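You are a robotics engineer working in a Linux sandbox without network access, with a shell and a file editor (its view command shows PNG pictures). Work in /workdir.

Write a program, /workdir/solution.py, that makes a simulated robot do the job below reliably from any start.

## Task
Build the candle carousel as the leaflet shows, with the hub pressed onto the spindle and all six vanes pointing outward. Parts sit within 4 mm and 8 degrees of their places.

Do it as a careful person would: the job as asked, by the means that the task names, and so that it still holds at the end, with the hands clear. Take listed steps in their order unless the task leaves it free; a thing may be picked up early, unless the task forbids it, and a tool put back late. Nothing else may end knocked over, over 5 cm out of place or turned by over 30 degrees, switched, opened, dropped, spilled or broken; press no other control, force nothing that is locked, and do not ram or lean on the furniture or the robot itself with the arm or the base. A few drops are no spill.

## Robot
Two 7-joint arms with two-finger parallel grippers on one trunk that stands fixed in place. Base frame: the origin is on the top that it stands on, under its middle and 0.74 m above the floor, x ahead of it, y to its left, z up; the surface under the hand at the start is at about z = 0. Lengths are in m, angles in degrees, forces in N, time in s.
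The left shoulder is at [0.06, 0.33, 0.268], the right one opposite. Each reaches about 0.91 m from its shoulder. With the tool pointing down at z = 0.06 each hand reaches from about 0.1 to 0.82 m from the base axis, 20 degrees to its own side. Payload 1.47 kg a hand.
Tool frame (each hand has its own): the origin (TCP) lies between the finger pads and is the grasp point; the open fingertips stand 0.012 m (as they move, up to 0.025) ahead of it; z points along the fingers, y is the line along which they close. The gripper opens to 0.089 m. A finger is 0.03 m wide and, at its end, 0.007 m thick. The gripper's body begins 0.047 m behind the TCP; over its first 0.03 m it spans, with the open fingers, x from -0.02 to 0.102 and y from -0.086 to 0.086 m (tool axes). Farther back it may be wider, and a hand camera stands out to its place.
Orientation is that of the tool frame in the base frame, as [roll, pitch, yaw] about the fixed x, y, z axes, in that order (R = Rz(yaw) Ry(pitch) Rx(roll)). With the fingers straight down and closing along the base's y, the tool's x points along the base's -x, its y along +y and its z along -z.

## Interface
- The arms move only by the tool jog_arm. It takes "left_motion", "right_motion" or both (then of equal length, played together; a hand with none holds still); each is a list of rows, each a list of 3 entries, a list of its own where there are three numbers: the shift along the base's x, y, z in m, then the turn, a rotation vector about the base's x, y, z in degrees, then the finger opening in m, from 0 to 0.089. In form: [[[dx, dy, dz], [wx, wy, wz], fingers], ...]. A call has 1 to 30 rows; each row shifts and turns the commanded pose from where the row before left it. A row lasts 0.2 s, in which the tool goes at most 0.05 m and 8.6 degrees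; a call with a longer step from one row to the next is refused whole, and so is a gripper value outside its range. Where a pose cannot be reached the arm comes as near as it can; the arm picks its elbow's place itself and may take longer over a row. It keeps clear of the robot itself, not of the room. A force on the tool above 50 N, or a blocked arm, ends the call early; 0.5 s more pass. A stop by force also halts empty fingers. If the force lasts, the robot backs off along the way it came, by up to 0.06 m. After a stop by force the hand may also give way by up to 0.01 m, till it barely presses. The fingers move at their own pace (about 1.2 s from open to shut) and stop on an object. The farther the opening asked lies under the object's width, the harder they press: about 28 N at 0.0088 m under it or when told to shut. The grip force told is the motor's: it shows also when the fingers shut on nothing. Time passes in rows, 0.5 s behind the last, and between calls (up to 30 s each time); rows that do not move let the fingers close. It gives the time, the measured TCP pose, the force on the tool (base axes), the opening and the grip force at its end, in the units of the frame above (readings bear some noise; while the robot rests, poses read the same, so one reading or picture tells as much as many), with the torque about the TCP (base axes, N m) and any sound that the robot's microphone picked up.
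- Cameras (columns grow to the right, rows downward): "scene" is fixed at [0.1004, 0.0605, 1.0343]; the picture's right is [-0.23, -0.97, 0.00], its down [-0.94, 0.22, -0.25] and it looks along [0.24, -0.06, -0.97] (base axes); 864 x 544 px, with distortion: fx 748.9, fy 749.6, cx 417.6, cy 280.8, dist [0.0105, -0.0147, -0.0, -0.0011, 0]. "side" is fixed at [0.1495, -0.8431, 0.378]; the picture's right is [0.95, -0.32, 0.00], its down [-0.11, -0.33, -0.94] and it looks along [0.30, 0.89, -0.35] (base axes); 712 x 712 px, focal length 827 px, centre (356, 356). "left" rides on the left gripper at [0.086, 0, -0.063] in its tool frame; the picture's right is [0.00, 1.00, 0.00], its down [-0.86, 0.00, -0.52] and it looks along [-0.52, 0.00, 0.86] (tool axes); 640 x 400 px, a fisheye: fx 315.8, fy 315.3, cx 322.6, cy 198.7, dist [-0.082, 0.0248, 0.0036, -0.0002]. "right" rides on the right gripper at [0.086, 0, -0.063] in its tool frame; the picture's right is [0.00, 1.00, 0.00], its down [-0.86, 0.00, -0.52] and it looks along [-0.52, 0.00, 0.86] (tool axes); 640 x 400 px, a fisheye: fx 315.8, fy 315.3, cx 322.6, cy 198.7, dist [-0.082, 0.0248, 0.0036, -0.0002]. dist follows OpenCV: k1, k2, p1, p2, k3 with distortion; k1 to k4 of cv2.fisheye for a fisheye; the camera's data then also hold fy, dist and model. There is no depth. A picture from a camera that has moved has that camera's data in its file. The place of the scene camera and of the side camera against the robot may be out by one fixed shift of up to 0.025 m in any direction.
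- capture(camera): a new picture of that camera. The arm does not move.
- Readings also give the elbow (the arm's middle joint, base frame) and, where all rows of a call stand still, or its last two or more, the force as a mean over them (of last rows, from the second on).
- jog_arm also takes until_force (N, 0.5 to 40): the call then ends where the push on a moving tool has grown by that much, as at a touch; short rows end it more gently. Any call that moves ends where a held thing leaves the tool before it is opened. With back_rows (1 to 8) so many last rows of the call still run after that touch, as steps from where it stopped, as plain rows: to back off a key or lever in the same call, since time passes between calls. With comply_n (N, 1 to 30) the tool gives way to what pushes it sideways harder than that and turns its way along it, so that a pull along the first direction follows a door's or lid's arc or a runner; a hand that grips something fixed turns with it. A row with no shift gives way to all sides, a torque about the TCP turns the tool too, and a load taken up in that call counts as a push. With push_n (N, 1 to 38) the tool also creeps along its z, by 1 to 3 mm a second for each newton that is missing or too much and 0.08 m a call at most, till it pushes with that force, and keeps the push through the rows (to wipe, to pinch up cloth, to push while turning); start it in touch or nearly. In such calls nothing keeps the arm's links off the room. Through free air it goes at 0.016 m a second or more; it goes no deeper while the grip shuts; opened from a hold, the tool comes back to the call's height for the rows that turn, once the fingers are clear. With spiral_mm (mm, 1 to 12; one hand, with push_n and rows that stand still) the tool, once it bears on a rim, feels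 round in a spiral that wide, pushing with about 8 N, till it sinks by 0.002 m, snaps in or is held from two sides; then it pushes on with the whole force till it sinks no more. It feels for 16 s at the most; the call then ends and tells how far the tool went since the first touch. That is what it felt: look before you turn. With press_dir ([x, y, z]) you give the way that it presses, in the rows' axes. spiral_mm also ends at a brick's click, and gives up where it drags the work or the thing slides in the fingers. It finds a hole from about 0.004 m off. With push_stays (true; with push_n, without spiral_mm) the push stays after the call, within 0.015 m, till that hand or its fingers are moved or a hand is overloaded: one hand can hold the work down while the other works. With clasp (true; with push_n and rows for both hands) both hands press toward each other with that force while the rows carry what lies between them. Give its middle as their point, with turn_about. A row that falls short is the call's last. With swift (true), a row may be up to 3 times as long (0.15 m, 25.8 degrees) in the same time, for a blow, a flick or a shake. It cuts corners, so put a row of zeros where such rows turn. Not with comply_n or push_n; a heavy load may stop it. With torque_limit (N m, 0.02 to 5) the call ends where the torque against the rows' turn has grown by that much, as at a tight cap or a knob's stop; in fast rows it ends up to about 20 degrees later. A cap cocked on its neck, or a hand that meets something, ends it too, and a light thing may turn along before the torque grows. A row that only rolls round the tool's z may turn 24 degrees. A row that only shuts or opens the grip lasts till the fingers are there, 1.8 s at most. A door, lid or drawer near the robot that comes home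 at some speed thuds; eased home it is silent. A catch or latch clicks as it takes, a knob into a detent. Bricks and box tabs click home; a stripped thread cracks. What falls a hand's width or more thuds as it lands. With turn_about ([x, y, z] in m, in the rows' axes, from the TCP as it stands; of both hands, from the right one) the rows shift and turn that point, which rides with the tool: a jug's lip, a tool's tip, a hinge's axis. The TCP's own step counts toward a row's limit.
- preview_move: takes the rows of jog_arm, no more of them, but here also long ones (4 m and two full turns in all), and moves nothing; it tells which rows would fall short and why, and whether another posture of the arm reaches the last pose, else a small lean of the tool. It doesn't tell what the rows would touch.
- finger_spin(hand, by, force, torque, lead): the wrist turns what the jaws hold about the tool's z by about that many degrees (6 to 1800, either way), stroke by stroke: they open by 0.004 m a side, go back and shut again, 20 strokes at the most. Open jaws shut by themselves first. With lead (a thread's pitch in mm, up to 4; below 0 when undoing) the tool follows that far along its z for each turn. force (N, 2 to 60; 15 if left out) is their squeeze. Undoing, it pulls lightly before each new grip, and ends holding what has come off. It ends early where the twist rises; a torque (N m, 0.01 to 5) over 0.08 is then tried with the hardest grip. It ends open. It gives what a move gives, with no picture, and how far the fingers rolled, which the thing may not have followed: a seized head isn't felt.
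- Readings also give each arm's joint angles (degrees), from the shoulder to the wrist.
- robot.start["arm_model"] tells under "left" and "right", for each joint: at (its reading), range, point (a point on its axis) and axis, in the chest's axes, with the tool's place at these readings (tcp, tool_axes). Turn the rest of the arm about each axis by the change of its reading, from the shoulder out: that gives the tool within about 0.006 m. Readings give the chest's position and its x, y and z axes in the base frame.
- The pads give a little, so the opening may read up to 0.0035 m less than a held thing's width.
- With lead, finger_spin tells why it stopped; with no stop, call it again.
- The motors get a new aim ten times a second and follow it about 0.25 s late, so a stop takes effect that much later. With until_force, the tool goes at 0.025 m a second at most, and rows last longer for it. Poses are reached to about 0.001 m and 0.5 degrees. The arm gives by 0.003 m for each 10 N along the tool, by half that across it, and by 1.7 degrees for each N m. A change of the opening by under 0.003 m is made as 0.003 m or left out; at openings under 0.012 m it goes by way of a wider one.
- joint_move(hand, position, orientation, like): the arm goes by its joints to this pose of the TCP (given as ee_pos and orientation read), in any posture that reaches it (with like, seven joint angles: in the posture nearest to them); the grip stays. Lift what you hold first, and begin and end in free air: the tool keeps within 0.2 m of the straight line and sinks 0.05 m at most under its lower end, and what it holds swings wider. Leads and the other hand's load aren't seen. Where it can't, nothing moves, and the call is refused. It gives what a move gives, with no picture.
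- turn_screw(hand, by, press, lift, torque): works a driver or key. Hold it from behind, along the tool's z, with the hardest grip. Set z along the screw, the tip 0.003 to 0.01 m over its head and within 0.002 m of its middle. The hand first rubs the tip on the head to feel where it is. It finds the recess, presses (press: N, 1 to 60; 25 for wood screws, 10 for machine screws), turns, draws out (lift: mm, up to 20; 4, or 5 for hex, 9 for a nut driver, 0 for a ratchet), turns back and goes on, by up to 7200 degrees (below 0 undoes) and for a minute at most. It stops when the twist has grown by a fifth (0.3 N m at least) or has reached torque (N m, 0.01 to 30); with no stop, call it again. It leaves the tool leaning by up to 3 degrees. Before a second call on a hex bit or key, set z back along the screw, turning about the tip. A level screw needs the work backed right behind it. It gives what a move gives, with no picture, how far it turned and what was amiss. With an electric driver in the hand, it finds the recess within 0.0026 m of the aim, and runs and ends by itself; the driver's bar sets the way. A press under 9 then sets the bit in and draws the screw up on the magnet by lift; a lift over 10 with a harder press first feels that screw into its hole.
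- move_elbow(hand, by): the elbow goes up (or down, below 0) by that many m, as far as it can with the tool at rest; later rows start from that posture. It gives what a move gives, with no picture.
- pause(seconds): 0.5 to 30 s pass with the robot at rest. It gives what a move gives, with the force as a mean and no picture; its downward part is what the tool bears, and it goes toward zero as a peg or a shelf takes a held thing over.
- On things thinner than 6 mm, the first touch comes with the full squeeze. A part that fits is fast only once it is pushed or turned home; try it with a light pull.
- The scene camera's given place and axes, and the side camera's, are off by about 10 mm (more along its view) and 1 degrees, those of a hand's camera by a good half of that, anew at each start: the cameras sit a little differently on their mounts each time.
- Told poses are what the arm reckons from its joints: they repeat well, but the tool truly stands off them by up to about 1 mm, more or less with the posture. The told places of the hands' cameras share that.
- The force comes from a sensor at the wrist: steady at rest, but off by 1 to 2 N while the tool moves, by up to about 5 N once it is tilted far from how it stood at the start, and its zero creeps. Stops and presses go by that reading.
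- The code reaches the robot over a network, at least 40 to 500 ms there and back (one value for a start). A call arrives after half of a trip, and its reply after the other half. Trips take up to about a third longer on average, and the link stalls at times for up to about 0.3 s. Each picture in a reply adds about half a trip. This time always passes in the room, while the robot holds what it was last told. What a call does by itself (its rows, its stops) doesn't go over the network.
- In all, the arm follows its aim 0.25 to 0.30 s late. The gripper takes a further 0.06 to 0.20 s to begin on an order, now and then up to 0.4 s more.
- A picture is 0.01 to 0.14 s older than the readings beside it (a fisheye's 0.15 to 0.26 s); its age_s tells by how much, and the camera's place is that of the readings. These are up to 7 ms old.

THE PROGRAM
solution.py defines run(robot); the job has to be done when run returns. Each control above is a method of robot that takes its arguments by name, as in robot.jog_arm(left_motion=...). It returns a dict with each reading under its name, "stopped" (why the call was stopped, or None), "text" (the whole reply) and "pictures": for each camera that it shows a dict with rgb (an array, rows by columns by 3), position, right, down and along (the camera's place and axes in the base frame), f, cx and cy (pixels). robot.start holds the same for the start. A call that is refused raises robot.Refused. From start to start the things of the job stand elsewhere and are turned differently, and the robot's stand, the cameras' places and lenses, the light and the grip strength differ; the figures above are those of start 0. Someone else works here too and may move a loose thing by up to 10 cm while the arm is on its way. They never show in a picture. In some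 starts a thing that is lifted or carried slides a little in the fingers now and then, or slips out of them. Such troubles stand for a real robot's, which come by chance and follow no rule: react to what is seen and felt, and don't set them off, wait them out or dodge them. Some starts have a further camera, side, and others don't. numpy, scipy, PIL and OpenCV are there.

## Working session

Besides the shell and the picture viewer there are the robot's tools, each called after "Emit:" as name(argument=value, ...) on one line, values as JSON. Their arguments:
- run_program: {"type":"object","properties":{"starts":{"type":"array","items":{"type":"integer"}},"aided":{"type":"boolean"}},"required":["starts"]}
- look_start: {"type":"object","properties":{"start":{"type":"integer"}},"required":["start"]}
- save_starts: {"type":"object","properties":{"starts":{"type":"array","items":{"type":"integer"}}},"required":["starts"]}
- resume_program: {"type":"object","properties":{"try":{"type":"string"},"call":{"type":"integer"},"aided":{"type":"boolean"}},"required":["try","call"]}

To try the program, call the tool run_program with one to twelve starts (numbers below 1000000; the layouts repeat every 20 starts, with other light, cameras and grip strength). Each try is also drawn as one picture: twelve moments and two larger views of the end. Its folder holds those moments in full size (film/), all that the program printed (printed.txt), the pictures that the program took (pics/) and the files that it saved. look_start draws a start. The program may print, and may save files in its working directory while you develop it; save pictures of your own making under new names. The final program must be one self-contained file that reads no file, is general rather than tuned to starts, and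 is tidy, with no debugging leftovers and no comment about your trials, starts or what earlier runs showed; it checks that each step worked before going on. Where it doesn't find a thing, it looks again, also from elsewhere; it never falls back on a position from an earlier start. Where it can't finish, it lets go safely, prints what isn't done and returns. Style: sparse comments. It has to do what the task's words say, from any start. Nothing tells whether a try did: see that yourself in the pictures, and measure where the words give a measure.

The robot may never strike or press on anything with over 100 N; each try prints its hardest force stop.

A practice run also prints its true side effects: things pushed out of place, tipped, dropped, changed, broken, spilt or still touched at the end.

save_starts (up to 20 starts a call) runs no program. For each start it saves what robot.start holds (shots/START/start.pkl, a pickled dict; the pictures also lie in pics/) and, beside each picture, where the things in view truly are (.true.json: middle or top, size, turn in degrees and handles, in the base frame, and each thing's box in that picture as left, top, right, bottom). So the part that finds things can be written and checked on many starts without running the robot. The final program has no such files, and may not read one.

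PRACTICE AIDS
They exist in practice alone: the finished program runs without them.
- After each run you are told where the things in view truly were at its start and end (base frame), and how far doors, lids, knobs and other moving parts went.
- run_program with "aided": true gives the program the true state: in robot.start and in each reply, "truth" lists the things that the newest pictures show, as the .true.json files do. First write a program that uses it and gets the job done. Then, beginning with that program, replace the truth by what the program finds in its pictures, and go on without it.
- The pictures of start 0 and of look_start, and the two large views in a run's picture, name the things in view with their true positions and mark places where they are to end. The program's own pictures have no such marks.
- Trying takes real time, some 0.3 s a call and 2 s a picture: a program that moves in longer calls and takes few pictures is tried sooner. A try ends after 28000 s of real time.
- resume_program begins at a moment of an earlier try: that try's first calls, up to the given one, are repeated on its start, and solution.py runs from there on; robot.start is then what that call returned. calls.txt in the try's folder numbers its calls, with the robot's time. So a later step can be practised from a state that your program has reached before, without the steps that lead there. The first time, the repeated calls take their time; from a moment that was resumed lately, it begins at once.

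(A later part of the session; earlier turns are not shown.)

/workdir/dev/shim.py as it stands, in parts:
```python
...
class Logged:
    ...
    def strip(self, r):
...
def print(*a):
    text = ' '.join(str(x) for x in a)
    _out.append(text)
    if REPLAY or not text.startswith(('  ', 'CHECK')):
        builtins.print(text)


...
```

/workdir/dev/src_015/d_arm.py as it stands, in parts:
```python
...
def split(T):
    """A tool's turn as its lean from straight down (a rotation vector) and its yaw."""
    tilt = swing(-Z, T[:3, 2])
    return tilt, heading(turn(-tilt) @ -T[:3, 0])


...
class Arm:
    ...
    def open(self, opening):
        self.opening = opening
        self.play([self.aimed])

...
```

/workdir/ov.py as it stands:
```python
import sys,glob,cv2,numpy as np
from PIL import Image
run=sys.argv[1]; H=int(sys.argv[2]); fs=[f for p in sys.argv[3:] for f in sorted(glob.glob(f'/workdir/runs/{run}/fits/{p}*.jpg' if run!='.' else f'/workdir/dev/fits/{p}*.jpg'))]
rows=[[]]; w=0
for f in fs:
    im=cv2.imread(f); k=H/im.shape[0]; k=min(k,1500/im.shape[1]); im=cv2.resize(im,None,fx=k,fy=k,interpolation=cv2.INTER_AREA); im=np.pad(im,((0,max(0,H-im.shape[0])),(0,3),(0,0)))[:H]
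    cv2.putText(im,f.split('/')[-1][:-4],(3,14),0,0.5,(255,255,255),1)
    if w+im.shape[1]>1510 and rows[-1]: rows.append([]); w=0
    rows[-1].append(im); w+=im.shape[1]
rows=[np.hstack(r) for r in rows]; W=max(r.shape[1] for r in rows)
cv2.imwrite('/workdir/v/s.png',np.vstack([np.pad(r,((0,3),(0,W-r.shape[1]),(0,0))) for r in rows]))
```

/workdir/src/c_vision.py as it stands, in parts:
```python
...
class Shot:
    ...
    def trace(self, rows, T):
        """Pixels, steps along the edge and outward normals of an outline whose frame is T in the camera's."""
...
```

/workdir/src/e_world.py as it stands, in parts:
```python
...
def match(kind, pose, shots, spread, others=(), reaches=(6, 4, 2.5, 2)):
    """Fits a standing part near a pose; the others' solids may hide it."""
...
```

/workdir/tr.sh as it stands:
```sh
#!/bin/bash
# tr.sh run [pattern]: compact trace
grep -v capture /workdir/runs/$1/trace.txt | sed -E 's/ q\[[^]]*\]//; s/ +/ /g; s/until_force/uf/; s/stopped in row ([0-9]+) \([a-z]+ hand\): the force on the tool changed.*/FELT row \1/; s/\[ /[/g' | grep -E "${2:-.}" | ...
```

Emit:
run_program(starts=[121,122,123,124,125,126,127,128,129,130], aided=true)

```text
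start 121: the program ran to its end; ended at 802 s after 509 calls; force stops 0; side effects: none; picture: runs/016_start121/film.png
truly, at the start (base frame, m): carousel base middle [0.326, -0.022, 0.02], turned -88.0 degrees; pillar middle [0.44, 0.385, 0.094], turned -90.0 degrees; pillar middle [0.44, 0.335, 0.094], turned -90.0 degrees; beeswax taper middle [0.44, 0.28, 0.044], turned -90.0 degrees; beeswax taper middle [0.44, 0.238, 0.044], turned -90.0 degrees; beeswax taper middle [0.44, 0.196, 0.044], turned -90.0 degrees; beeswax taper middle [0.44, 0.154, 0.044], turned -90.0 degrees; tree spindle middle [0.295, 0.35, 0.114], turned -90.0 degrees; top bridge middle [0.282, 0.244, 0.006], turned -13.0 degrees; vane middle [0.273, -0.206, 0.026], turned -90.0 degrees; vane middle [0.335, -0.206, 0.026], turned -90.0 degrees; vane middle [0.397, -0.206, 0.026], turned -90.0 degrees; vane middle [0.273, -0.348, 0.026], turned -90.0 degrees; vane middle [0.335, -0.348, 0.026], turned -90.0 degrees; vane middle [0.397, -0.348, 0.026], turned -90.0 degrees; vane hub middle [0.249, 0.136, 0.021], turned -106.0 degrees
truly, at the end (base frame, m): carousel base middle [0.326, -0.022, 0.02], turned -88.0 degrees; pillar middle [0.324, 0.04, 0.096], turned -148.0 degrees; pillar middle [0.329, -0.083, 0.096], turned -148.0 degrees; beeswax taper middle [0.27, -0.082, 0.062], turned 167.0 degrees; beeswax taper middle [0.387, -0.077, 0.062], turned -88.0 degrees; beeswax taper middle [0.383, 0.039, 0.062], turned -28.0 degrees; beeswax taper middle [0.266, 0.034, 0.062], turned -148.0 degrees; tree spindle middle [0.327, -0.022, 0.116], turned -148.0 degrees; top bridge middle [0.327, -0.022, 0.172], turned -88.0 degrees; vane middle [0.34, 0.042, 0.224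], turned 79.0 degrees; vane middle [0.266, -0.042, 0.225], turned -161.0 degrees; vane middle [0.377, -0.064, 0.224], turned -41.0 degrees; vane middle [0.389, 0.0, 0.224], turned 19.0 degrees; vane middle [0.279, 0.021, 0.225], turned 139.0 degrees; vane middle [0.315, -0.085, 0.225], turned -101.0 degrees; vane hub middle [0.328, -0.021, 0.223], turned -101.0 degrees
Setback: a taper is not on its seat
Setback: a base is not in sight
Setback: a base is not in sight
Setback: a base is not in sight
RuntimeError: dev stop
calls 509 pics 121 wall 881 cpu 59

start 122: the program ran to its end; ended at 1028 s after 560 calls; force stops 1, the hardest at 50 N; side effects: none; picture: runs/016_start122/film.png
truly, at the start (base frame, m): carousel base middle [0.377, -0.01, 0.02], turned -96.0 degrees; pillar middle [0.44, 0.385, 0.094], turned -90.0 degrees; pillar middle [0.44, 0.335, 0.094], turned -90.0 degrees; beeswax taper middle [0.44, 0.28, 0.044], turned -90.0 degrees; beeswax taper middle [0.44, 0.238, 0.044], turned -90.0 degrees; beeswax taper middle [0.44, 0.196, 0.044], turned -90.0 degrees; beeswax taper middle [0.44, 0.154, 0.044], turned -90.0 degrees; tree spindle middle [0.295, 0.35, 0.114], turned -90.0 degrees; top bridge middle [0.273, 0.232, 0.006], turned 9.0 degrees; vane middle [0.273, -0.206, 0.026], turned -90.0 degrees; vane middle [0.335, -0.206, 0.026], turned -90.0 degrees; vane middle [0.397, -0.206, 0.026], turned -90.0 degrees; vane middle [0.273, -0.348, 0.026], turned -90.0 degrees; vane middle [0.335, -0.348, 0.026], turned -90.0 degrees; vane middle [0.397, -0.348, 0.026], turned -90.0 degrees; vane hub middle [0.204, 0.145, 0.021], turned -101.0 degrees
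truly, at the end (base frame, m): carousel base middle [0.377, -0.01, 0.02], turned -96.0 degrees; pillar middle [0.384, 0.052, 0.096], turned -142.0 degrees; pillar middle [0.371, -0.071, 0.096], turned -138.0 degrees; beeswax taper middle [0.313, -0.061, 0.062], turned 162.0 degrees; beeswax taper middle [0.441, 0.041, 0.062], turned 8.0 degrees; beeswax taper middle [0.326, 0.054, 0.062], turned -141.0 degrees; beeswax taper middle [0.429, -0.073, 0.062], turned -37.0 degrees; tree spindle middle [0.378, -0.009, 0.116], turned -143.0 degrees; top bridge middle [0.378, -0.009, 0.172], turned -96.0 degrees; vane middle [0.333, 0.038, 0.225], turned 135.0 degrees; vane middle [0.441, 0.008, 0.224], turned 14.0 degrees; vane middle [0.315, -0.024, 0.225], turned -165.0 degrees; vane middle [0.361, -0.071, 0.225], turned -105.0 degrees; vane middle [0.424, -0.054, 0.225], turned -46.0 degrees; vane middle [0.396, 0.054, 0.224], turned 75.0 degrees; vane hub middle [0.378, -0.008, 0.223], turned -105.0 degrees
Setback: stopped in row 1 (right hand): the force on the tool passed its limit at 50 N (the readings are from after the stop); the commanded pose is now the measured one
Setback: the vane does not seem to sit right
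Setback: a taper is not on its seat
Setback: a taper is not in sight
RuntimeError: dev stop
calls 560 pics 135 wall 1005 cpu 52

start 123: the program ran to its end; ended at 834 s after 497 calls; force stops 0; side effects: none; picture: runs/016_start123/film.png
truly, at the start (base frame, m): carousel base middle [0.319, -0.007, 0.02], turned -87.0 degrees; pillar middle [0.44, 0.385, 0.094], turned -90.0 degrees; pillar middle [0.44, 0.335, 0.094], turned -90.0 degrees; beeswax taper middle [0.44, 0.28, 0.044], turned -90.0 degrees; beeswax taper middle [0.44, 0.238, 0.044], turned -90.0 degrees; beeswax taper middle [0.44, 0.196, 0.044], turned -90.0 degrees; beeswax taper middle [0.44, 0.154, 0.044], turned -90.0 degrees; tree spindle middle [0.295, 0.35, 0.114], turned -90.0 degrees; top bridge middle [0.189, 0.216, 0.006], turned 26.0 degrees; vane middle [0.273, -0.206, 0.026], turned -90.0 degrees; vane middle [0.335, -0.206, 0.026], turned -90.0 degrees; vane middle [0.397, -0.206, 0.026], turned -90.0 degrees; vane middle [0.273, -0.348, 0.026], turned -90.0 degrees; vane middle [0.335, -0.348, 0.026], turned -90.0 degrees; vane middle [0.397, -0.348, 0.026], turned -90.0 degrees; vane hub middle [0.156, 0.032, 0.021], turned -74.0 degrees
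truly, at the end (base frame, m): carousel base middle [0.319, -0.007, 0.02], turned -87.0 degrees; pillar middle [0.314, 0.055, 0.096], turned -147.0 degrees; pillar middle [0.321, -0.069, 0.096], turned -147.0 degrees; beeswax taper middle [0.38, -0.062, 0.062], turned -132.0 degrees; beeswax taper middle [0.374, 0.054, 0.062], turned -26.0 degrees; beeswax taper middle [0.258, 0.047, 0.062], turned -146.0 degrees; beeswax taper middle [0.264, -0.069, 0.062], turned -147.0 degrees; tree spindle middle [0.317, -0.007, 0.116], turned -147.0 degrees; top bridge middle [0.316, -0.007, 0.172], turned 93.0 degrees; vane middle [0.325, 0.057, 0.225], turned 80.0 degrees; vane middle [0.253, -0.03, 0.223], turned -160.0 degrees; vane middle [0.264, 0.035, 0.223], turned 140.0 degrees; vane middle [0.273, -0.348, 0.026], turned -90.0 degrees; vane middle [0.364, -0.048, 0.226], turned -40.0 degrees; vane middle [0.397, -0.348, 0.026], turned -90.0 degrees; vane hub middle [0.314, -0.007, 0.223], turned -40.0 degrees
Setback: the vane does not seem to sit right
Setback: a vane is not in sight
Setback: a vane is not in sight
Setback: a vane is not in sight
RuntimeError: dev stop
calls 497 pics 122 wall 887 cpu 55

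start 124: the program ran to its end; ended at 1015 s after 666 calls; force stops 0; side effects: none; picture: runs/016_start124/film.png
truly, at the start (base frame, m): carousel base middle [0.38, -0.021, 0.02], turned -99.0 degrees; pillar middle [0.44, 0.385, 0.094], turned -90.0 degrees; pillar middle [0.44, 0.335, 0.094], turned -90.0 degrees; beeswax taper middle [0.44, 0.28, 0.044], turned -90.0 degrees; beeswax taper middle [0.44, 0.238, 0.044], turned -90.0 degrees; beeswax taper middle [0.44, 0.196, 0.044], turned -90.0 degrees; beeswax taper middle [0.44, 0.154, 0.044], turned -90.0 degrees; tree spindle middle [0.295, 0.35, 0.114], turned -90.0 degrees; top bridge middle [0.296, 0.223, 0.006], turned -2.0 degrees; vane middle [0.273, -0.206, 0.026], turned -90.0 degrees; vane middle [0.335, -0.206, 0.026], turned -90.0 degrees; vane middle [0.397, -0.206, 0.026], turned -90.0 degrees; vane middle [0.273, -0.348, 0.026], turned -90.0 degrees; vane middle [0.335, -0.348, 0.026], turned -90.0 degrees; vane middle [0.397, -0.348, 0.026], turned -90.0 degrees; vane hub middle [0.17, 0.127, 0.021], turned -59.0 degrees
truly, at the end (base frame, m): carousel base middle [0.38, -0.021, 0.02], turned -99.0 degrees; pillar middle [0.39, 0.04, 0.096], turned -145.0 degrees; pillar middle [0.371, -0.082, 0.096], turned -144.0 degrees; beeswax taper middle [0.446, 0.027, 0.062], turned -114.0 degrees; beeswax taper middle [0.332, 0.046, 0.062], turned -159.0 degrees; beeswax taper middle [0.428, -0.088, 0.062], turned -39.0 degrees; beeswax taper middle [0.314, -0.069, 0.062], turned 141.0 degrees; tree spindle middle [0.38, -0.021, 0.116], turned -145.0 degrees; top bridge middle [0.38, -0.02, 0.172], turned -99.0 degrees; vane middle [0.337, 0.027, 0.225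], turned 133.0 degrees; vane middle [0.444, -0.005, 0.224], turned 13.0 degrees; vane middle [0.318, -0.035, 0.225], turned -167.0 degrees; vane middle [0.363, -0.082, 0.225], turned -107.0 degrees; vane middle [0.426, -0.067, 0.225], turned -47.0 degrees; vane middle [0.4, 0.042, 0.224], turned 73.0 degrees; vane hub middle [0.381, -0.02, 0.223], turned -107.0 degrees
Setback: the taper did not go in
Setback: the fingers missed the vane
Setback: the vane does not seem to sit right
The carousel is built.
calls 666 pics 155 wall 1061 cpu 61

start 125: the program ran to its end; ended at 768 s after 526 calls; force stops 1, the hardest at 50 N; side effects: none; picture: runs/016_start125/film.png
truly, at the start (base frame, m): carousel base middle [0.334, 0.005, 0.02], turned -90.0 degrees; pillar middle [0.44, 0.385, 0.094], turned -90.0 degrees; pillar middle [0.44, 0.335, 0.094], turned -90.0 degrees; beeswax taper middle [0.44, 0.28, 0.044], turned -90.0 degrees; beeswax taper middle [0.44, 0.238, 0.044], turned -90.0 degrees; beeswax taper middle [0.44, 0.196, 0.044], turned -90.0 degrees; beeswax taper middle [0.44, 0.154, 0.044], turned -90.0 degrees; tree spindle middle [0.295, 0.35, 0.114], turned -90.0 degrees; top bridge middle [0.318, 0.227, 0.006], turned -9.0 degrees; vane middle [0.273, -0.206, 0.026], turned -90.0 degrees; vane middle [0.335, -0.206, 0.026], turned -90.0 degrees; vane middle [0.397, -0.206, 0.026], turned -90.0 degrees; vane middle [0.273, -0.348, 0.026], turned -90.0 degrees; vane middle [0.335, -0.348, 0.026], turned -90.0 degrees; vane middle [0.397, -0.348, 0.026], turned -90.0 degrees; vane hub middle [0.274, 0.161, 0.021], turned -90.0 degrees
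truly, at the end (base frame, m): carousel base middle [0.334, 0.005, 0.02], turned -90.0 degrees; pillar middle [0.334, -0.057, 0.096], turned -150.0 degrees; pillar middle [0.334, 0.067, 0.096], turned -135.0 degrees; beeswax taper middle [0.393, -0.052, 0.062], turned -149.0 degrees; beeswax taper middle [0.392, 0.064, 0.062], turned -59.0 degrees; beeswax taper middle [0.276, 0.063, 0.062], turned -149.0 degrees; beeswax taper middle [0.276, -0.053, 0.062], turned -149.0 degrees; tree spindle middle [0.334, 0.006, 0.116], turned -150.0 degrees; top bridge middle [0.334, 0.006, 0.172], turned -90.0 degrees; vane middle [0.395, 0.028, 0.225], turned 20.0 degrees; vane middle [0.273, -0.015, 0.225], turned -160.0 degrees; vane middle [0.285, 0.049, 0.224], turned 140.0 degrees; vane middle [0.322, -0.057, 0.225], turned -100.0 degrees; vane middle [0.346, 0.07, 0.224], turned 80.0 degrees; vane middle [0.383, -0.036, 0.225], turned -40.0 degrees; vane hub middle [0.334, 0.006, 0.223], turned -100.0 degrees
Setback: stopped in row 1 (right hand): the force on the tool passed its limit at 50 N (the readings are from after the stop); the commanded pose is now the measured one
Setback: the fingers missed the vane
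The carousel is built.
calls 526 pics 122 wall 840 cpu 50

start 126: the program ran to its end; ended at 747 s after 536 calls; force stops 0; side effects: none; picture: runs/016_start126/film.png
truly, at the start (base frame, m): carousel base middle [0.317, -0.017, 0.02], turned -99.0 degrees; pillar middle [0.44, 0.385, 0.094], turned -90.0 degrees; pillar middle [0.44, 0.335, 0.094], turned -90.0 degrees; beeswax taper middle [0.44, 0.28, 0.044], turned -90.0 degrees; beeswax taper middle [0.44, 0.238, 0.044], turned -90.0 degrees; beeswax taper middle [0.44, 0.196, 0.044], turned -90.0 degrees; beeswax taper middle [0.44, 0.154, 0.044], turned -90.0 degrees; tree spindle middle [0.295, 0.35, 0.114], turned -90.0 degrees; top bridge middle [0.235, 0.201, 0.006], turned -31.0 degrees; vane middle [0.273, -0.206, 0.026], turned -90.0 degrees; vane middle [0.335, -0.206, 0.026], turned -90.0 degrees; vane middle [0.397, -0.206, 0.026], turned -90.0 degrees; vane middle [0.273, -0.348, 0.026], turned -90.0 degrees; vane middle [0.335, -0.348, 0.026], turned -90.0 degrees; vane middle [0.397, -0.348, 0.026], turned -90.0 degrees; vane hub middle [0.131, 0.059, 0.021], turned -91.0 degrees
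truly, at the end (base frame, m): carousel base middle [0.317, -0.017, 0.02], turned -99.0 degrees; pillar middle [0.327, 0.044, 0.096], turned -144.0 degrees; pillar middle [0.307, -0.078, 0.096], turned -145.0 degrees; beeswax taper middle [0.364, -0.083, 0.062], turned -144.0 degrees; beeswax taper middle [0.269, 0.049, 0.062], turned -159.0 degrees; beeswax taper middle [0.25, -0.065, 0.062], turned -159.0 degrees; beeswax taper middle [0.384, 0.031, 0.062], turned -40.0 degrees; tree spindle middle [0.317, -0.017, 0.116], turned -145.0 degrees; top bridge middle [0.317, -0.017, 0.172], turned 81.0 degrees; vane middle [0.328, 0.047, 0.225], turned 81.0 degrees; vane middle [0.257, -0.04, 0.225], turned -159.0 degrees; vane middle [0.367, -0.058, 0.225], turned -39.0 degrees; vane middle [0.273, -0.348, 0.026], turned -90.0 degrees; vane middle [0.267, 0.025, 0.225], turned 141.0 degrees; vane middle [0.397, -0.348, 0.026], turned -90.0 degrees; vane hub middle [0.317, -0.017, 0.223], turned -99.0 degrees
Setback: the fingers missed the vane
Setback: a vane is not in sight
Setback: a vane is not in sight
Setback: a vane is not in sight
RuntimeError: dev stop
calls 536 pics 128 wall 857 cpu 57

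start 127: the program ran to its end; ended at 436 s after 292 calls; force stops 0; side effects: none; picture: runs/016_start127/film.png
truly, at the start (base frame, m): carousel base middle [0.375, -0.009, 0.02], turned -97.0 degrees; pillar middle [0.44, 0.385, 0.094], turned -90.0 degrees; pillar middle [0.44, 0.335, 0.094], turned -90.0 degrees; beeswax taper middle [0.44, 0.28, 0.044], turned -90.0 degrees; beeswax taper middle [0.44, 0.238, 0.044], turned -90.0 degrees; beeswax taper middle [0.44, 0.196, 0.044], turned -90.0 degrees; beeswax taper middle [0.44, 0.154, 0.044], turned -90.0 degrees; tree spindle middle [0.295, 0.35, 0.114], turned -90.0 degrees; top bridge middle [0.321, 0.258, 0.006], turned 1.0 degrees; vane middle [0.273, -0.206, 0.026], turned -90.0 degrees; vane middle [0.335, -0.206, 0.026], turned -90.0 degrees; vane middle [0.397, -0.206, 0.026], turned -90.0 degrees; vane middle [0.273, -0.348, 0.026], turned -90.0 degrees; vane middle [0.335, -0.348, 0.026], turned -90.0 degrees; vane middle [0.397, -0.348, 0.026], turned -90.0 degrees; vane hub middle [0.168, 0.132, 0.021], turned -97.0 degrees
truly, at the end (base frame, m): carousel base middle [0.375, -0.009, 0.02], turned -97.0 degrees; pillar middle [0.384, 0.052, 0.096], turned -142.0 degrees; pillar middle [0.367, -0.071, 0.096], turned -142.0 degrees; beeswax taper middle [0.398, 0.169, 0.019], turned 26.0 degrees; beeswax taper middle [0.44, 0.238, 0.044], turned -90.0 degrees; beeswax taper middle [0.44, 0.196, 0.044], turned -89.0 degrees; beeswax taper middle [0.44, 0.154, 0.044], turned -90.0 degrees; tree spindle middle [0.376, -0.009, 0.116], turned -142.0 degrees; top bridge middle [0.376, -0.009, 0.172], turned -97.0 degrees; vane middle [0.273, -0.206, 0.026],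 turned -90.0 degrees; vane middle [0.335, -0.206, 0.026], turned -90.0 degrees; vane middle [0.397, -0.206, 0.026], turned -90.0 degrees; vane middle [0.273, -0.348, 0.026], turned -90.0 degrees; vane middle [0.335, -0.348, 0.026], turned -90.0 degrees; vane middle [0.397, -0.348, 0.026], turned -90.0 degrees; vane hub middle [0.168, 0.132, 0.021], turned -97.0 degrees
Setback: stopped in row 9 (left hand): the held thing left the tool; the commanded pose is now the measured one
Setback: a taper is not in sight
Setback: a taper is not in sight
Setback: a taper is not in sight
RuntimeError: dev stop
calls 292 pics 76 wall 509 cpu 41

start 128: the program ran to its end; ended at 630 s after 424 calls; force stops 0; side effects: none; picture: runs/016_start128/film.png
truly, at the start (base frame, m): carousel base middle [0.351, -0.008, 0.02], turned -82.0 degrees; pillar middle [0.44, 0.385, 0.094], turned -90.0 degrees; pillar middle [0.44, 0.335, 0.094], turned -90.0 degrees; beeswax taper middle [0.44, 0.28, 0.044], turned -90.0 degrees; beeswax taper middle [0.44, 0.238, 0.044], turned -90.0 degrees; beeswax taper middle [0.44, 0.196, 0.044], turned -90.0 degrees; beeswax taper middle [0.44, 0.154, 0.044], turned -90.0 degrees; tree spindle middle [0.295, 0.35, 0.114], turned -90.0 degrees; top bridge middle [0.324, 0.256, 0.006], turned 17.0 degrees; vane middle [0.273, -0.206, 0.026], turned -90.0 degrees; vane middle [0.335, -0.206, 0.026], turned -90.0 degrees; vane middle [0.397, -0.206, 0.026], turned -90.0 degrees; vane middle [0.273, -0.348, 0.026], turned -90.0 degrees; vane middle [0.335, -0.348, 0.026], turned -90.0 degrees; vane middle [0.397, -0.348, 0.026], turned -90.0 degrees; vane hub middle [0.258, 0.153, 0.021], turned -86.0 degrees
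truly, at the end (base frame, m): carousel base middle [0.351, -0.008, 0.02], turned -82.0 degrees; pillar middle [0.342, 0.053, 0.096], turned -142.0 degrees; pillar middle [0.36, -0.07, 0.096], turned -142.0 degrees; beeswax taper middle [0.302, -0.074, 0.062], turned 174.0 degrees; beeswax taper middle [0.285, 0.041, 0.062], turned -157.0 degrees; beeswax taper middle [0.44, 0.196, 0.044], turned -91.0 degrees; beeswax taper middle [0.44, 0.154, 0.044], turned -90.0 degrees; tree spindle middle [0.351, -0.008, 0.116], turned -141.0 degrees; top bridge middle [0.351, -0.008, 0.172], turned -82.0 degrees; vane middle [0.273, -0.206, 0.026], turned -90.0 degrees; vane middle [0.335, -0.206, 0.026], turned -90.0 degrees; vane middle [0.397, -0.206, 0.026], turned -90.0 degrees; vane middle [0.273, -0.348, 0.026], turned -90.0 degrees; vane middle [0.335, -0.348, 0.026], turned -90.0 degrees; vane middle [0.397, -0.348, 0.026], turned -90.0 degrees; vane hub middle [0.258, 0.153, 0.021], turned -86.0 degrees
Setback: the taper did not go in
Setback: a bridge is not in sight
Setback: a bridge is not in sight
Setback: a bridge is not in sight
RuntimeError: dev stop
calls 424 pics 104 wall 708 cpu 55

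start 129: the program ran to its end; ended at 849 s after 560 calls; force stops 0; side effects: none; picture: runs/016_start129/film.png
truly, at the start (base frame, m): carousel base middle [0.308, -0.015, 0.02], turned -95.0 degrees; pillar middle [0.44, 0.385, 0.094], turned -90.0 degrees; pillar middle [0.44, 0.335, 0.094], turned -90.0 degrees; beeswax taper middle [0.44, 0.28, 0.044], turned -90.0 degrees; beeswax taper middle [0.44, 0.238, 0.044], turned -90.0 degrees; beeswax taper middle [0.44, 0.196, 0.044], turned -90.0 degrees; beeswax taper middle [0.44, 0.154, 0.044], turned -90.0 degrees; tree spindle middle [0.295, 0.35, 0.114], turned -90.0 degrees; top bridge middle [0.313, 0.229, 0.006], turned -11.0 degrees; vane middle [0.273, -0.206, 0.026], turned -90.0 degrees; vane middle [0.335, -0.206, 0.026], turned -90.0 degrees; vane middle [0.397, -0.206, 0.026], turned -90.0 degrees; vane middle [0.273, -0.348, 0.026], turned -90.0 degrees; vane middle [0.335, -0.348, 0.026], turned -90.0 degrees; vane middle [0.397, -0.348, 0.026], turned -90.0 degrees; vane hub middle [0.215, 0.143, 0.021], turned -87.0 degrees
truly, at the end (base frame, m): carousel base middle [0.308, -0.015, 0.02], turned -95.0 degrees; pillar middle [0.3, -0.076, 0.096], turned -155.0 degrees; pillar middle [0.311, 0.048, 0.096], turned -140.0 degrees; beeswax taper middle [0.245, -0.068, 0.062], turned 160.0 degrees; beeswax taper middle [0.255, 0.048, 0.062], turned -171.0 degrees; beeswax taper middle [0.361, -0.078, 0.062], turned -95.0 degrees; beeswax taper middle [0.37, 0.038, 0.062], turned -35.0 degrees; tree spindle middle [0.304, -0.014, 0.116], turned -157.0 degrees; top bridge middle [0.303, -0.014, 0.172], turned -95.0 degrees; vane middle [0.313, 0.051, 0.225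], turned 80.0 degrees; vane middle [0.24, -0.035, 0.223], turned -160.0 degrees; vane middle [0.252, 0.029, 0.223], turned 140.0 degrees; vane middle [0.362, 0.009, 0.226], turned 20.0 degrees; vane middle [0.35, -0.055, 0.227], turned -40.0 degrees; vane middle [0.289, -0.077, 0.225], turned -100.0 degrees; vane hub middle [0.301, -0.013, 0.223], turned -100.0 degrees
Setback: a vane is not on its seat
Setback: a vane is not in sight
Setback: a vane is not in sight
Setback: a vane is not in sight
RuntimeError: dev stop
calls 560 pics 137 wall 943 cpu 61

start 130: the program ran to its end; ended at 790 s after 533 calls; force stops 0; side effects: none; picture: runs/016_start130/film.png
truly, at the start (base frame, m): carousel base middle [0.308, -0.025, 0.02], turned -94.0 degrees; pillar middle [0.44, 0.385, 0.094], turned -90.0 degrees; pillar middle [0.44, 0.335, 0.094], turned -90.0 degrees; beeswax taper middle [0.44, 0.28, 0.044], turned -90.0 degrees; beeswax taper middle [0.44, 0.238, 0.044], turned -90.0 degrees; beeswax taper middle [0.44, 0.196, 0.044], turned -90.0 degrees; beeswax taper middle [0.44, 0.154, 0.044], turned -90.0 degrees; tree spindle middle [0.295, 0.35, 0.114], turned -90.0 degrees; top bridge middle [0.255, 0.249, 0.006], turned -2.0 degrees; vane middle [0.273, -0.206, 0.026], turned -90.0 degrees; vane middle [0.335, -0.206, 0.026], turned -90.0 degrees; vane middle [0.397, -0.206, 0.026], turned -90.0 degrees; vane middle [0.273, -0.348, 0.026], turned -90.0 degrees; vane middle [0.335, -0.348, 0.026], turned -90.0 degrees; vane middle [0.397, -0.348, 0.026], turned -90.0 degrees; vane hub middle [0.18, 0.148, 0.021], turned -69.0 degrees
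truly, at the end (base frame, m): carousel base middle [0.308, -0.025, 0.02], turned -94.0 degrees; pillar middle [0.304, -0.087, 0.096], turned -154.0 degrees; pillar middle [0.313, 0.037, 0.096], turned -139.0 degrees; beeswax taper middle [0.362, -0.087, 0.062], turned -154.0 degrees; beeswax taper middle [0.37, 0.028, 0.062], turned -64.0 degrees; beeswax taper middle [0.254, 0.037, 0.062], turned -154.0 degrees; beeswax taper middle [0.246, -0.079, 0.062], turned -154.0 degrees; tree spindle middle [0.309, -0.025, 0.116], turned -154.0 degrees; top bridge middle [0.309, -0.025, 0.172], turned 86.0 degrees; vane middle [0.321, 0.039, 0.224], turned 80.0 degrees; vane middle [0.248, -0.047, 0.225], turned -160.0 degrees; vane middle [0.37, -0.003, 0.224], turned 20.0 degrees; vane middle [0.298, -0.089, 0.225], turned -100.0 degrees; vane middle [0.26, 0.017, 0.225], turned 140.0 degrees; vane middle [0.359, -0.067, 0.225], turned -40.0 degrees; vane hub middle [0.309, -0.025, 0.223], turned -100.0 degrees
Setback: the pillar does not seem to sit right
Setback: the vane does not seem to sit right
The carousel is built.
calls 533 pics 120 wall 858 cpu 50
```

```bash
cd /workdir && for r in 122 125; do echo == $r; W=200 ./tr.sh 016_start$r | grep -B14 -A1 "Setback: stopped" | cut -c1-190; done; for r in 124 125 126; do echo == $r; W=200 ./tr.sh 016_start$r | grep -B6 "missed"; done
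```

```text
== 122
 #339 t636 jog r 2r p[352.3 18. 272.7] o[179.7 5.6 -45.2] F[0.7 -0.1 -0.7] gap 10.1/28 e0.43 
 #340 t640 jog r 15r {'uf': 10} p[352.7 18.4 255.8] o[-179.6 5.7 -44.6] F[0.6 -0.2 -0.3] gap 10.1/28 e0.43 FELT row 15
 inserted vane 0 0 [0.76 0.38 0.41 0.35 -0.43 0.32] [0.6 -0.2 -0.3] TRUE[-1.4 -0.8 0.3] yaw 135.0 tilt 1
 #341 t642 jog r 1r p[352.7 18.3 255.8] o[-179.9 6.1 -44.6] F[0.6 0.1 -0.5] gap 28.1/0 e0.43 
 #342 t644 jog r 5r p[352.3 18.3 310.6] o[-179.9 6.1 -44.6] F[0.3 0.1 -0.8] gap 28.1/0 e0.45 
 seated vane: score 0.80 n 64 x [-0.66 0.11 0.29 -1.6 0.63 -0.16] [363.67 4.4 225.98] yaw 134.9 lean [-2. 0.72] [-0.66 0.11 0.29 -1.6 0.63 -0.16] TRUE[-0.8 -1. 1.7] yaw 135.0 tilt 3
CHECKPOINT 344
 plan vane right cost 1.21 [395.86 -325.57 54.21] yaw 89.9 lean [2.51 -0.26] [388.4 30.66 252.17] yaw -104.9 lean [-0.41 0.09]
 #348 t654 jog r 25r p[395.4 -324.5 108.4] o[179.6 -2.5 33.6] F[0.6 -0.2 -0.8] gap 28.1/0 e0.54 
 vane: score 0.93 n 65 x [1.08 0.01 0.43 0.23 0.57 0.09] [397.12 -302.41 28.43] yaw -90.1 lean [2.73 0.57] TRUE[0.1 -0.4 0.6] yaw -90.0 tilt 3
 #350 t657 jog r 9r p[397.5 -325.4 94.3] o[-179.5 -3. 89.8] F[0.8 -0.2 -0.6] gap 28.1/0 e0.56 
 #351 t660 jog r 9r {'uf': 8} p[397.9 -325.2 53. ] o[-179.5 -3. 89.7] F[0.5 -0.5 -0.3] gap 28.1/0 e0.56 
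 vane: score 0.91 n 134 x [-0.32 -0.22 -0.17 0.13 0.08 0.06] [396.8 -302.64 27.83] yaw -90.0 lean [2.63 0.08] TRUE[-0.2 -0.6 0.1] yaw -90.0 tilt 3
 #353 t662 jog r 1r p[398.5 -325.2 54.2] o[-179.6 -2.9 89.8] F[1.7 2.5 -0.5] gap 15.1/0 e0.56 stops so far: 1, the hardest at 50 N stopped in row 1 (right hand): the force on the tool passed
Setback: stopped in row 1 (right hand): the force on the tool passed its limit at 50 N (the readings are from after the stop); the commanded pose is now the measured one
 #354 t663 jog r 1r p[397.5 -324.9 53.3] o[-179.6 -2.9 89.8] F[0.6 -0.2 -0.4] gap 30.4/0 e0.56 stops so far: 1, the hardest at 50 N
== 125
 #358 t538 jog r 15r {'uf': 10} p[341.1 46. 254.3] o[-179.2 1.8 -100.5] F[0.3 1.3 9.2] gap 9.9/28 e0.42 
 inserted vane 0 0 [0.19 1.22 -0.82 -0.03 -0.41 -0.02] [0.3 1.3 9.2] TRUE[-0.3 1.5 0.2] yaw 79.0 tilt 1
 #359 t540 jog r 1r p[340.4 45.7 254.6] o[-179.2 1.8 -100.5] F[0.2 -0.1 -0.3] gap 28.0/0 e0.42 
 #360 t542 jog r 5r p[340.6 44.3 304.6] o[-179.6 1.8 -100.4] F[0.2 0. 0. ] gap 28.0/0 e0.44 
 seated vane: score 0.88 n 68 x [-0.11 -0. 1.07 -2.17 1.36 0.05] [336.87 26.06 226.91] yaw 79.7 lean [-2.56 1.1 ] [-0.11 -0. 1.07 -2.17 1.36 0.05] TRUE[0.1 0.3 1.1] yaw 80.0 tilt 3
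CHECKPOINT 362
 plan vane right cost 2.04 [396.11 -324.75 51.34] yaw 89.8 lean [2.46 -0.21] [364.68 -19. 252.98] yaw 139.6 lean [-0.39 -0.26]
 #366 t550 jog r 30r p[391.5 -299. 133.7] o[179.8 -2.3 33.8] F[0.2 0.3 -0.1] gap 28.0/0 e0.55 
 #367 t551 jog r 2r p[396.9 -324.8 105.2] o[179.7 -2.3 33.8] F[0.1 0.2 0.2] gap 28.0/0 e0.56 
 vane: score 0.92 n 60 x [0.35 0.39 0.58 0.31 0.54 0.25] [396.62 -301.23 28.58] yaw -90.0 lean [2.81 0.54] TRUE[-0.3 0.8 0.7] yaw -90.0 tilt 3
 #369 t554 jog r 9r p[397.4 -326. 93.7] o[-179.7 -2.8 90.2] F[0.3 -0.3 0.1] gap 28.0/0 e0.56 
 #370 t556 jog r 8r {'uf': 8} p[397.4 -326. 53.2] o[-179.6 -2.8 90.1] F[0.1 -0.1 0. ] gap 28.0/0 e0.56 
 vane: score 0.90 n 130 x [-0.05 -0.07 0.49 0.48 0.18 0.02] [396.57 -301.3 28.49] yaw -89.9 lean [2.98 0.19] TRUE[-0.4 0.7 0.5] yaw -90.0 tilt 3
 #372 t557 jog r 1r p[397.5 -324.9 54.9] o[-179.4 -2.7 90.2] F[-1.7 2.3 3.8] gap 9.9/28 e0.56 stops so far: 1, the hardest at 50 N stopped in row 1 (right hand): the force on the tool passed
Setback: stopped in row 1 (right hand): the force on the tool passed its limit at 50 N (the readings are from after the stop); the commanded pose is now the measured one
 #373 t559 jog r 1r p[397.5 -324.9 54.9] o[-179.4 -2.8 90.1] F[0.1 -0.3 0. ] gap 25.9/0 e0.56 stops so far: 1, the hardest at 50 N
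== 124
 vane: score 0.97 n 63 x [-0.23 1.48 0.23 0.14 0.26 0.37] [397. -301. 28.23] yaw -89.9 lean [2.64 0.27] TRUE[0.1 1. 0.5] yaw -90.0 tilt 3
 #497 t756 jog r 9r p[396.4 -325.3 93.1] o[-179.8 -2.5 90. ] F[0.6 -0.6 -0.6] gap 27.9/0 e0.56 
 #498 t758 jog r 8r {'uf': 8} p[397. -325.2 53.5] o[-179.7 -2.4 90. ] F[0.9 -0.8 -0.4] gap 27.9/0 e0.56 
 vane: score 0.85 n 123 x [-0.73 -1.94 -1.14 0.19 0.71 0.03] [396.27 -302.94 26.86] yaw -89.9 lean [2.69 0.71] TRUE[-0.6 -0.9 -0.9] yaw -90.0 tilt 3
 #500 t759 jog r 2r p[396.6 -326.7 52.1] o[-179.3 -2.6 89.9] F[0.8 -0.6 -0.6] gap 27.9/0 e0.56 
 #501 t761 jog r 1r p[397.3 -326.7 53.7] o[-178.9 -2.5 90. ] F[0.6 -1.2 2.5] gap 14.1/28 e0.56 
Setback: the fingers missed the vane
== 125
 vane: score 0.85 n 55 x [-0.5 -0.48 -0.09 0.78 0.13 0.61] [396.25 -301.78 27.91] yaw -89.5 lean [3.28 0.15] TRUE[-0.4 0.3 0.7] yaw -90.0 tilt 4
 #421 t624 jog r 9r p[396.6 -326.5 93. ] o[179.8 -3.2 90.7] F[0.3 0.1 -0.1] gap 27.5/0 e0.56 stops so far: 1, the hardest at 50 N
 #422 t626 jog r 9r {'uf': 8} p[396.5 -325.7 52.2] o[179.9 -3.2 90.7] F[-0.1 0. 0.1] gap 27.5/0 e0.56 stops so far: 1, the hardest at 50 N
 vane: score 0.85 n 121 x [0.14 -0.86 0.29 1.6 0.29 -0.27] [396.39 -302.64 28.29] yaw -89.8 lean [4.1 0.29] TRUE[-0.4 -0.5 0.4] yaw -90.0 tilt 4
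 #424 t627 jog r 2r p[397. -327.1 53.5] o[-179.6 -4.2 90.1] F[0.4 0.1 0.1] gap 27.5/0 e0.56 stops so far: 1, the hardest at 50 N
 #425 t628 jog r 1r p[397.2 -327.1 54.7] o[-179.4 -4. 90.2] F[-1.2 0.3 4.7] gap 14.1/28 e0.56 stops so far: 1, the hardest at 50 N
Setback: the fingers missed the vane
== 126
 #402 t570 jog r 25r p[395.8 -326.4 107.3] o[178.8 -1.8 33.5] F[0.1 0. 0.3] gap 27.9/0 e0.56 
 vane: score 0.86 n 56 x [0.15 0.74 0.15 -0.39 0.49 0.63] [396.47 -302.65 28.15] yaw -89.9 lean [2.11 0.49] TRUE[-0.5 -0.6 0.9] yaw -90.0 tilt 3
 #404 t572 jog r 9r p[397.8 -325.5 94.6] o[-179.6 -2. 90.2] F[0.2 0.4 -0.6] gap 27.9/0 e0.56 
 #405 t575 jog r 9r {'uf': 8} p[398.1 -325.8 54.5] o[-179.6 -2. 90.2] F[0.1 0.4 -0.1] gap 27.9/0 e0.56 
 vane: score 0.91 n 128 x [0.39 0.19 0.47 0.13 -0.37 -0.28] [396.86 -302.46 28.47] yaw -90.2 lean [2.63 -0.38] TRUE[-0.3 -0.4 0.8] yaw -90.0 tilt 3
 #407 t576 jog r 1r p[398. -325.9 54.9] o[-179.5 -1.7 89.8] F[-1.1 -0.6 0.8] gap 14.0/28 e0.56 
Setback: the fingers missed the vane
```

```bash
cd /workdir && for r in 122 123 124 130; do echo == $r; W=230 ./tr.sh 016_start$r | grep -B7 "does not seem" | grep -v "jog" | cut -c1-230; done; for r in 124 128; do echo == $r; W=200 ./tr.sh 016_start$r | grep -B75 "did not go in" | grep -E "taper" | head -14; done
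```

```text
== 122
 inserted vane 0 0 [1.85 0.2 -0.43 0.17 -0.25 -0.4 ] [1.5 -0.9 7.9] TRUE[0.4 -1.4 -0.2] yaw -45.0 tilt 1
 seated vane: score 0.49 n 39 x [0.31 0.2 0.61 2.23 1.23 -0.28] [391.48 -21.67 226.34] yaw -45.6 lean [1.72 1.65] [0.31 0.2 0.61 2.23 1.23 -0.28] TRUE[-0.3 -0.5 -0.2] yaw -45.0 tilt 3
Setback: the vane does not seem to sit right
== 123
 inserted vane 0 0 [1.7 0.64 0.34 0.48 -0.44 0.16] [0.9 0.1 8.1] TRUE[-0.4 -0.2 0.3] yaw -40.0 tilt 0
 seated vane: score 0.53 n 42 x [0.77 0.17 2.28 -1.13 -0.46 0.19] [328.05 -18.52 228.41] yaw -39.6 lean [-1.74 -0.62] [0.77 0.17 2.28 -1.13 -0.46 0.19] TRUE[-0.5 0.2 4.1] yaw -40.0 tilt 2
Setback: the vane does not seem to sit right
== 124
 inserted vane 0 0 [1.94 0.45 0.33 0.41 -0.19 0.07] [1.9 -1.4 8.8] TRUE[0.7 0.5 0.4] yaw -47.0 tilt 1
 seated vane: score 0.39 n 31 x [-0. -0.52 0.85 0.42 1.08 0.41] [394.1 -33.24 226.33] yaw -46.2 lean [-0.6 1.64] [-0. -0.52 0.85 0.42 1.08 0.41] TRUE[0.9 0.5 1.2] yaw -47.0 tilt 3
Setback: the vane does not seem to sit right
== 130
 plan bridge right cost 1.20 [286.93 247.41 24.97] yaw -1.5 lean [-0. 0.1] [309.68 6.14 191.21] yaw 86.0 lean [-0.03 0.01]
 base: score 0.89 n 250 x [0.53 0.29 -0.68 -0. 0. 0.05] [307.95 -25.57 -0.68] yaw 86.1 lean [-0. 0.] TRUE[-0.1 -0.6 -0.7] yaw -94.0 tilt 0
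 seated spindle: score 0.87 n 149 x [-0.36 -0.32 0.42 -0.51 0.12 0. ] [307.59 -25.9 5.73] yaw -63.9 lean [-0.52 0.12] [-0.36 -0.32 0.42 -0.51 0.12 -0. ] TRUE[-0.2 0.1 -0.3] yaw -154.0 tilt 0
 seated pillar: score 0.54 n 76 x [-0.18 -0. -0.34 -0.01 -0.04 0. ] [312.03 36.28 5.97] yaw -49.2 lean [-0.01 -0.04] [-0.18 -0. -0.34 -0.01 -0.04 0. ] TRUE[-0. 0.3 -1.5] yaw -139.0 tilt 0
Setback: the pillar does not seem to sit right
--
 inserted vane 0 0 [0.99 -0.03 2.57 0.15 -0.32 -0.05] [-0.4 -0.2 0.8] TRUE[-1.5 0.8 5.2] yaw -41.0 tilt 3
 inserted vane 0 0 [2.09 0.47 2.37 0.29 -0.31 -0.04] [0.7 -1.1 12.6] TRUE[-1.4 0.4 5. ] yaw -41.0 tilt 3
 seated vane: score 0.42 n 33 x [0.62 -0.16 0.33 0.66 0.9 0.34] [323.01 -36.53 226.55] yaw -40.1 lean [0.27 1.23] [0.62 -0.16 0.33 0.66 0.9 0.34] TRUE[0.2 -0.2 1.1] yaw -40.0 tilt 3
Setback: the vane does not seem to sit right
== 124
 taper: score 0.95 n 42 x [-0.02 0.1 0.22 -0.08 0.02 0. ] [440.35 280.41 4.22] yaw -0.0 lean [-0.08 0.02] TRUE[0.4 0.5 0.2] yaw -90.0 tilt 0
 taper: score 0.90 n 79 x [-0.25 -0.39 -0.06 -0.13 -0.02 0. ] [440.1 280.03 3.94] yaw 0.0 lean [-0.13 -0.02] TRUE[0.1 0.1 -0.1] yaw -90.0 tilt 0
 held taper: score 0.87 n 34 x [-0.67 -0.01 0.18 0.37 -0.26 0. ] TRUE[-0.6 0.1 -0.5] yaw -23.0 tilt 1
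 held taper: score 0.64 n 25 x [-0.77 -0.15 0.12 0.22 -0.27 0. ] TRUE[-1. 0.6 -0.2] yaw -24.0 tilt 0
 inserted taper 0 0 [0.47 0.11 -0.51 0. -0.05 0.03] [0.3 -0.4 -0.7] TRUE[-0.9 0.6 -0.5] yaw -23.0 tilt 2
 slid taper: score 0.76 n 16 x [-1.56 0.18 0.56 0.01 -6.59 -0. ] TRUE[-4.8 0.8 -0.2] yaw -23.0 tilt 2
 inserted taper 0 0 [0.02 -0.15 16.35 -0.1 -0.12 0.13] [0.3 0. -0.2] TRUE[-4.4 1.2 -1.1] yaw -23.0 tilt 5
 held taper: score 0.93 n 28 x [-0.09 0.1 0.01 0.07 -0.03 -0.01] TRUE[-4.4 1.1 -1. ] yaw -23.0 tilt 5
 inserted taper 1.2 0 [-0.84 -0.06 16.33 0. -0.17 0.11] [0.4 -0.3 -0.4] TRUE[-4.3 0.3 -1.2] yaw -23.0 tilt 5
 held taper: score 0.93 n 28 x [-0.19 0.1 0.04 0.06 -0.08 -0.01] TRUE[-4.5 0.5 -1.1] yaw -23.0 tilt 5
 inserted taper -1.2 0 [1.06 -0.1 16.65 0.03 -0.09 0.14] [0.1 0. -0.5] TRUE[-4.4 0.4 -0.9] yaw -23.0 tilt 4
 held taper: score 0.87 n 26 x [-0.24 0.1 0.06 0.07 -0.13 -0.01] TRUE[-4.2 0.3 -1. ] yaw -23.0 tilt 4
 inserted taper 0 1 [-0.29 -1.08 16.3 0.04 -0.05 -0.28] [0.3 -0.4 -0.4] TRUE[-4.6 1.3 -1.2] yaw -23.0 tilt 4
 held taper: score 0.83 n 25 x [-0.18 0.09 0.02 0.05 -0.06 -0.01] TRUE[-4.6 1.4 -1. ] yaw -23.0 tilt 4
== 128
 taper: score 1.00 n 44 x [-0.32 -0.49 -0.02 0.15 -0.16 0. ] [439.89 196.69 3.98] yaw -0.0 lean [0.15 -0.16] TRUE[-0.2 0.6 -0. ] yaw -90.0 tilt 0
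 taper: score 0.88 n 70 x [0.02 -0.1 -0.9 0.3 0.12 0. ] [439.9 196.59 3.1 ] yaw 0.0 lean [0.3 0.12] TRUE[-0. 0.4 -0.9] yaw -90.0 tilt 0
 held taper: score 0.92 n 34 x [-0.4 0.07 -0.06 -0.03 -0.03 0. ] TRUE[-0.9 0.1 -1.3] yaw 24.0 tilt 0
 held taper: score 0.81 n 30 x [-0.41 0.04 -0.06 -0.07 -0.02 0. ] TRUE[-0.8 0.1 -1. ] yaw 23.0 tilt 0
 inserted taper 0 0 [-0.15 -0.37 -0.99 -0.04 0.02 0.13] [-0.3 -0.1 0.8] TRUE[-0.3 0.3 -0.8] yaw 23.0 tilt 0
 slid taper: score 0.77 n 17 x [-0.56 0.16 -0.38 -0.05 -6.33 0. ] TRUE[-3.4 0.4 -0.6] yaw 23.0 tilt 0
 inserted taper 0 0 [0.14 0.01 17.06 0.15 0.04 0.17] [-0.2 -0.2 0.5] TRUE[-3.8 0.3 -0.9] yaw 23.0 tilt 5
 slid taper: score 0.80 n 24 x [-0.16 0.04 0.07 -0.04 -0.09 0. ] TRUE[-3.5 -0.2 -1.1] yaw 23.0 tilt 5
 inserted taper 1.2 0 [-1.56 0.18 16.58 -0.25 -0.25 0.15] [-0.3 -0.4 0.7] TRUE[-3.2 -0.9 -1.3] yaw 23.0 tilt 6
 held taper: score 0.97 n 28 x [-0.11 0.12 0.08 0.09 -0.09 -0. ] TRUE[-3.5 -1. -1.5] yaw 23.0 tilt 6
 inserted taper -1.2 0 [1.2 0.04 16.61 0.24 0.32 -0.27] [-0.4 0.2 0.7] TRUE[-3.6 -0.9 -1.3] yaw 22.0 tilt 5
 held taper: score 0.81 n 25 x [-0.19 0.13 0.11 0.07 -0.14 -0. ] TRUE[-3.5 -1. -1.2] yaw 22.0 tilt 5
 inserted taper 0 1 [0.43 -1.06 16.54 -0.21 -0.17 0.27] [-0.1 -0.3 0.4] TRUE[-4. -0.3 -1.3] yaw 23.0 tilt 6
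 held taper: score 0.90 n 26 x [-0.28 0.09 0.07 -0.03 -0.15 -0. ] TRUE[-4.4 -0.4 -1.4] yaw 23.0 tilt 6
```

```bash
cd /workdir && for r in 121 122 123 126 128 129; do echo == $r; grep -E "seated|wheel|base: |Setback" runs/016_start$r/trace.txt | awk '/Setback/{print; next} /wheel/{printf "wheel %s | ", $2; next} {split($0,a,"score "); split(a[2],b," "); n=$2; if($1!="seated") n=$1; printf "%s %s/%s | ", substr(n,1,3), b[1], b[3]}' | rev | cut -c1-330 | rev | tail -5; done; grep -n "capture" runs/016_start124/trace.txt | tail -1; grep -B2 "score 0.39 n 31" runs/016_start124/trace.txt | cut -c1-80
```

```text
== 121
== 122
== 123
== 126
== 128
== 129
788:  #663 capture left
  #585 t893 jog r 5r  p[408.6 -47.9 302.5] o[-178.9    0.8  133.4] F[ 1.  -0.7 -
  #586 capture right
    seated vane: score 0.39 n 31 x [-0.   -0.52  0.85  0.42  1.08  0.41] [394.1 bash: rev: command not found
bash: rev: command not found
bash: rev: command not found
bash: rev: command not found
bash: rev: command not found
bash: rev: command not found
bash: rev: command not found
bash: rev: command not found
bash: rev: command not found
bash: rev: command not found
bash: rev: command not found
bash: rev: command not found
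```

```bash
cd /workdir && cat > dev/sc.py <<'EOF'
import sys,re
for r in sys.argv[2:]:
    out=[]; cur=''
    for l in open(f'/workdir/runs/{r}/trace.txt'):
        m=re.match(r'\s+(seated )?(\w+): score (\S+) n (\d+)',l)
        if m and (m[1] or m[2]=='base'): cur+=f'{m[2][:3]} {m[3][1:]}/{m[4]} '
        elif l.startswith('    wheel'): cur+='wheel '+l.split()[1]+' '
        elif l.startswith('Setback'): out.append(cur[-int(sys.argv[1]):]+' => '+l[9:60].strip()); cur=''
    print('==',r); print('\n'.join(out[:2]+[cur[-int(sys.argv[1]):]]))
EOF
python3 dev/sc.py 190 016_start12{1,2,3,6,8,9}; python3 ov.py 016_start124 400 586 66
```

```text
== 016_start121
an .85/68 van .74/59 van .89/62 van .87/61 van .93/67 bas .58/406 tap .73/92 tap .74/98 tap .71/84 tap .69/90 wheel 0 van .61/168 van .67/180 van .61/165 van .77/209 van .66/176 van .55/149  => a taper is not on its seat
bas .44/113  => a base is not in sight

== 016_start122
 .76/121 bas .68/100 tap .83/35 bas .75/128 bas .72/101 tap .88/37 bas .70/164 spi .68/100 pil .81/67 pil .88/65 bas .75/97 hub .72/82 hub .65/72 hub .74/86 van .90/72 van .89/71 van .80/64  => stopped in row 1 (right hand): the force on the too
bas .62/188 bas .66/442 tap .77/105 tap .85/88 tap .68/69 tap .70/95 wheel 0 van .72/195 van .12/32 van .67/184 van .76/206 van .84/67 van .49/39  => the vane does not seem to sit right

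== 016_start123
ap .88/37 bas .76/133 bas .71/112 bas .61/89 tap .83/35 bas .76/198 spi .79/115 pil .92/70 pil .82/56 bas .62/81 hub .81/93 hub .80/87 hub .79/92 van .82/66 van .84/67 van .63/49 van .53/42  => the vane does not seem to sit right
bas .70/179 bas .63/422 tap .84/107 tap .78/109 tap .76/96 tap .71/94 wheel 2 van .76/208 van .73/199 van .80/218 van .11/31 van .52/142 van .12/33  => a vane is not in sight

== 016_start126
bas .66/96 bas .66/94 bas .63/91 bas .69/89 tap .90/38 bas .78/154 spi .88/113 pil .87/53 pil .92/58 bas .74/87 hub .85/100 hub .82/89 hub .82/94 van .87/65 van .93/66 van .65/52 van .87/62  => the fingers missed the vane
bas .64/215 bas .59/371 tap .66/73 tap .80/81 tap .80/101 tap .74/83 wheel 2 van .14/38 van .68/185 van .68/187 van .72/200 van .15/40 van .46/128  => a vane is not in sight

== 016_start128
.80/110 tap .81/34 bas .80/154 bas .74/118 bas .69/102 tap .83/35 bas .81/141 bas .67/107 bas .75/101 bas .64/86 bas .67/92 bas .63/86 bas .62/84 bas .67/90 bas .66/90 bas .66/88 bas .64/87  => the taper did not go in
bas .73/326 bas .71/519 bri .50/94 tap .57/85 tap .62/94  => a bridge is not in sight

== 016_start129
an .97/69 van .63/47 van .60/43 van .00/73 van .70/56 bas .63/422 tap .62/79 tap .70/85 tap .74/86 tap .69/86 wheel 0 van .61/166 van .71/191 van .76/206 van .81/219 van .71/191 van .50/136  => a vane is not on its seat
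bas .61/215 bas .60/413 tap .63/85 tap .77/93 tap .75/89 tap .70/87 wheel 0 van .58/161 van .71/189 van .77/208 van .83/225 van .75/202 van .53/143  => a vane is not in sight
```

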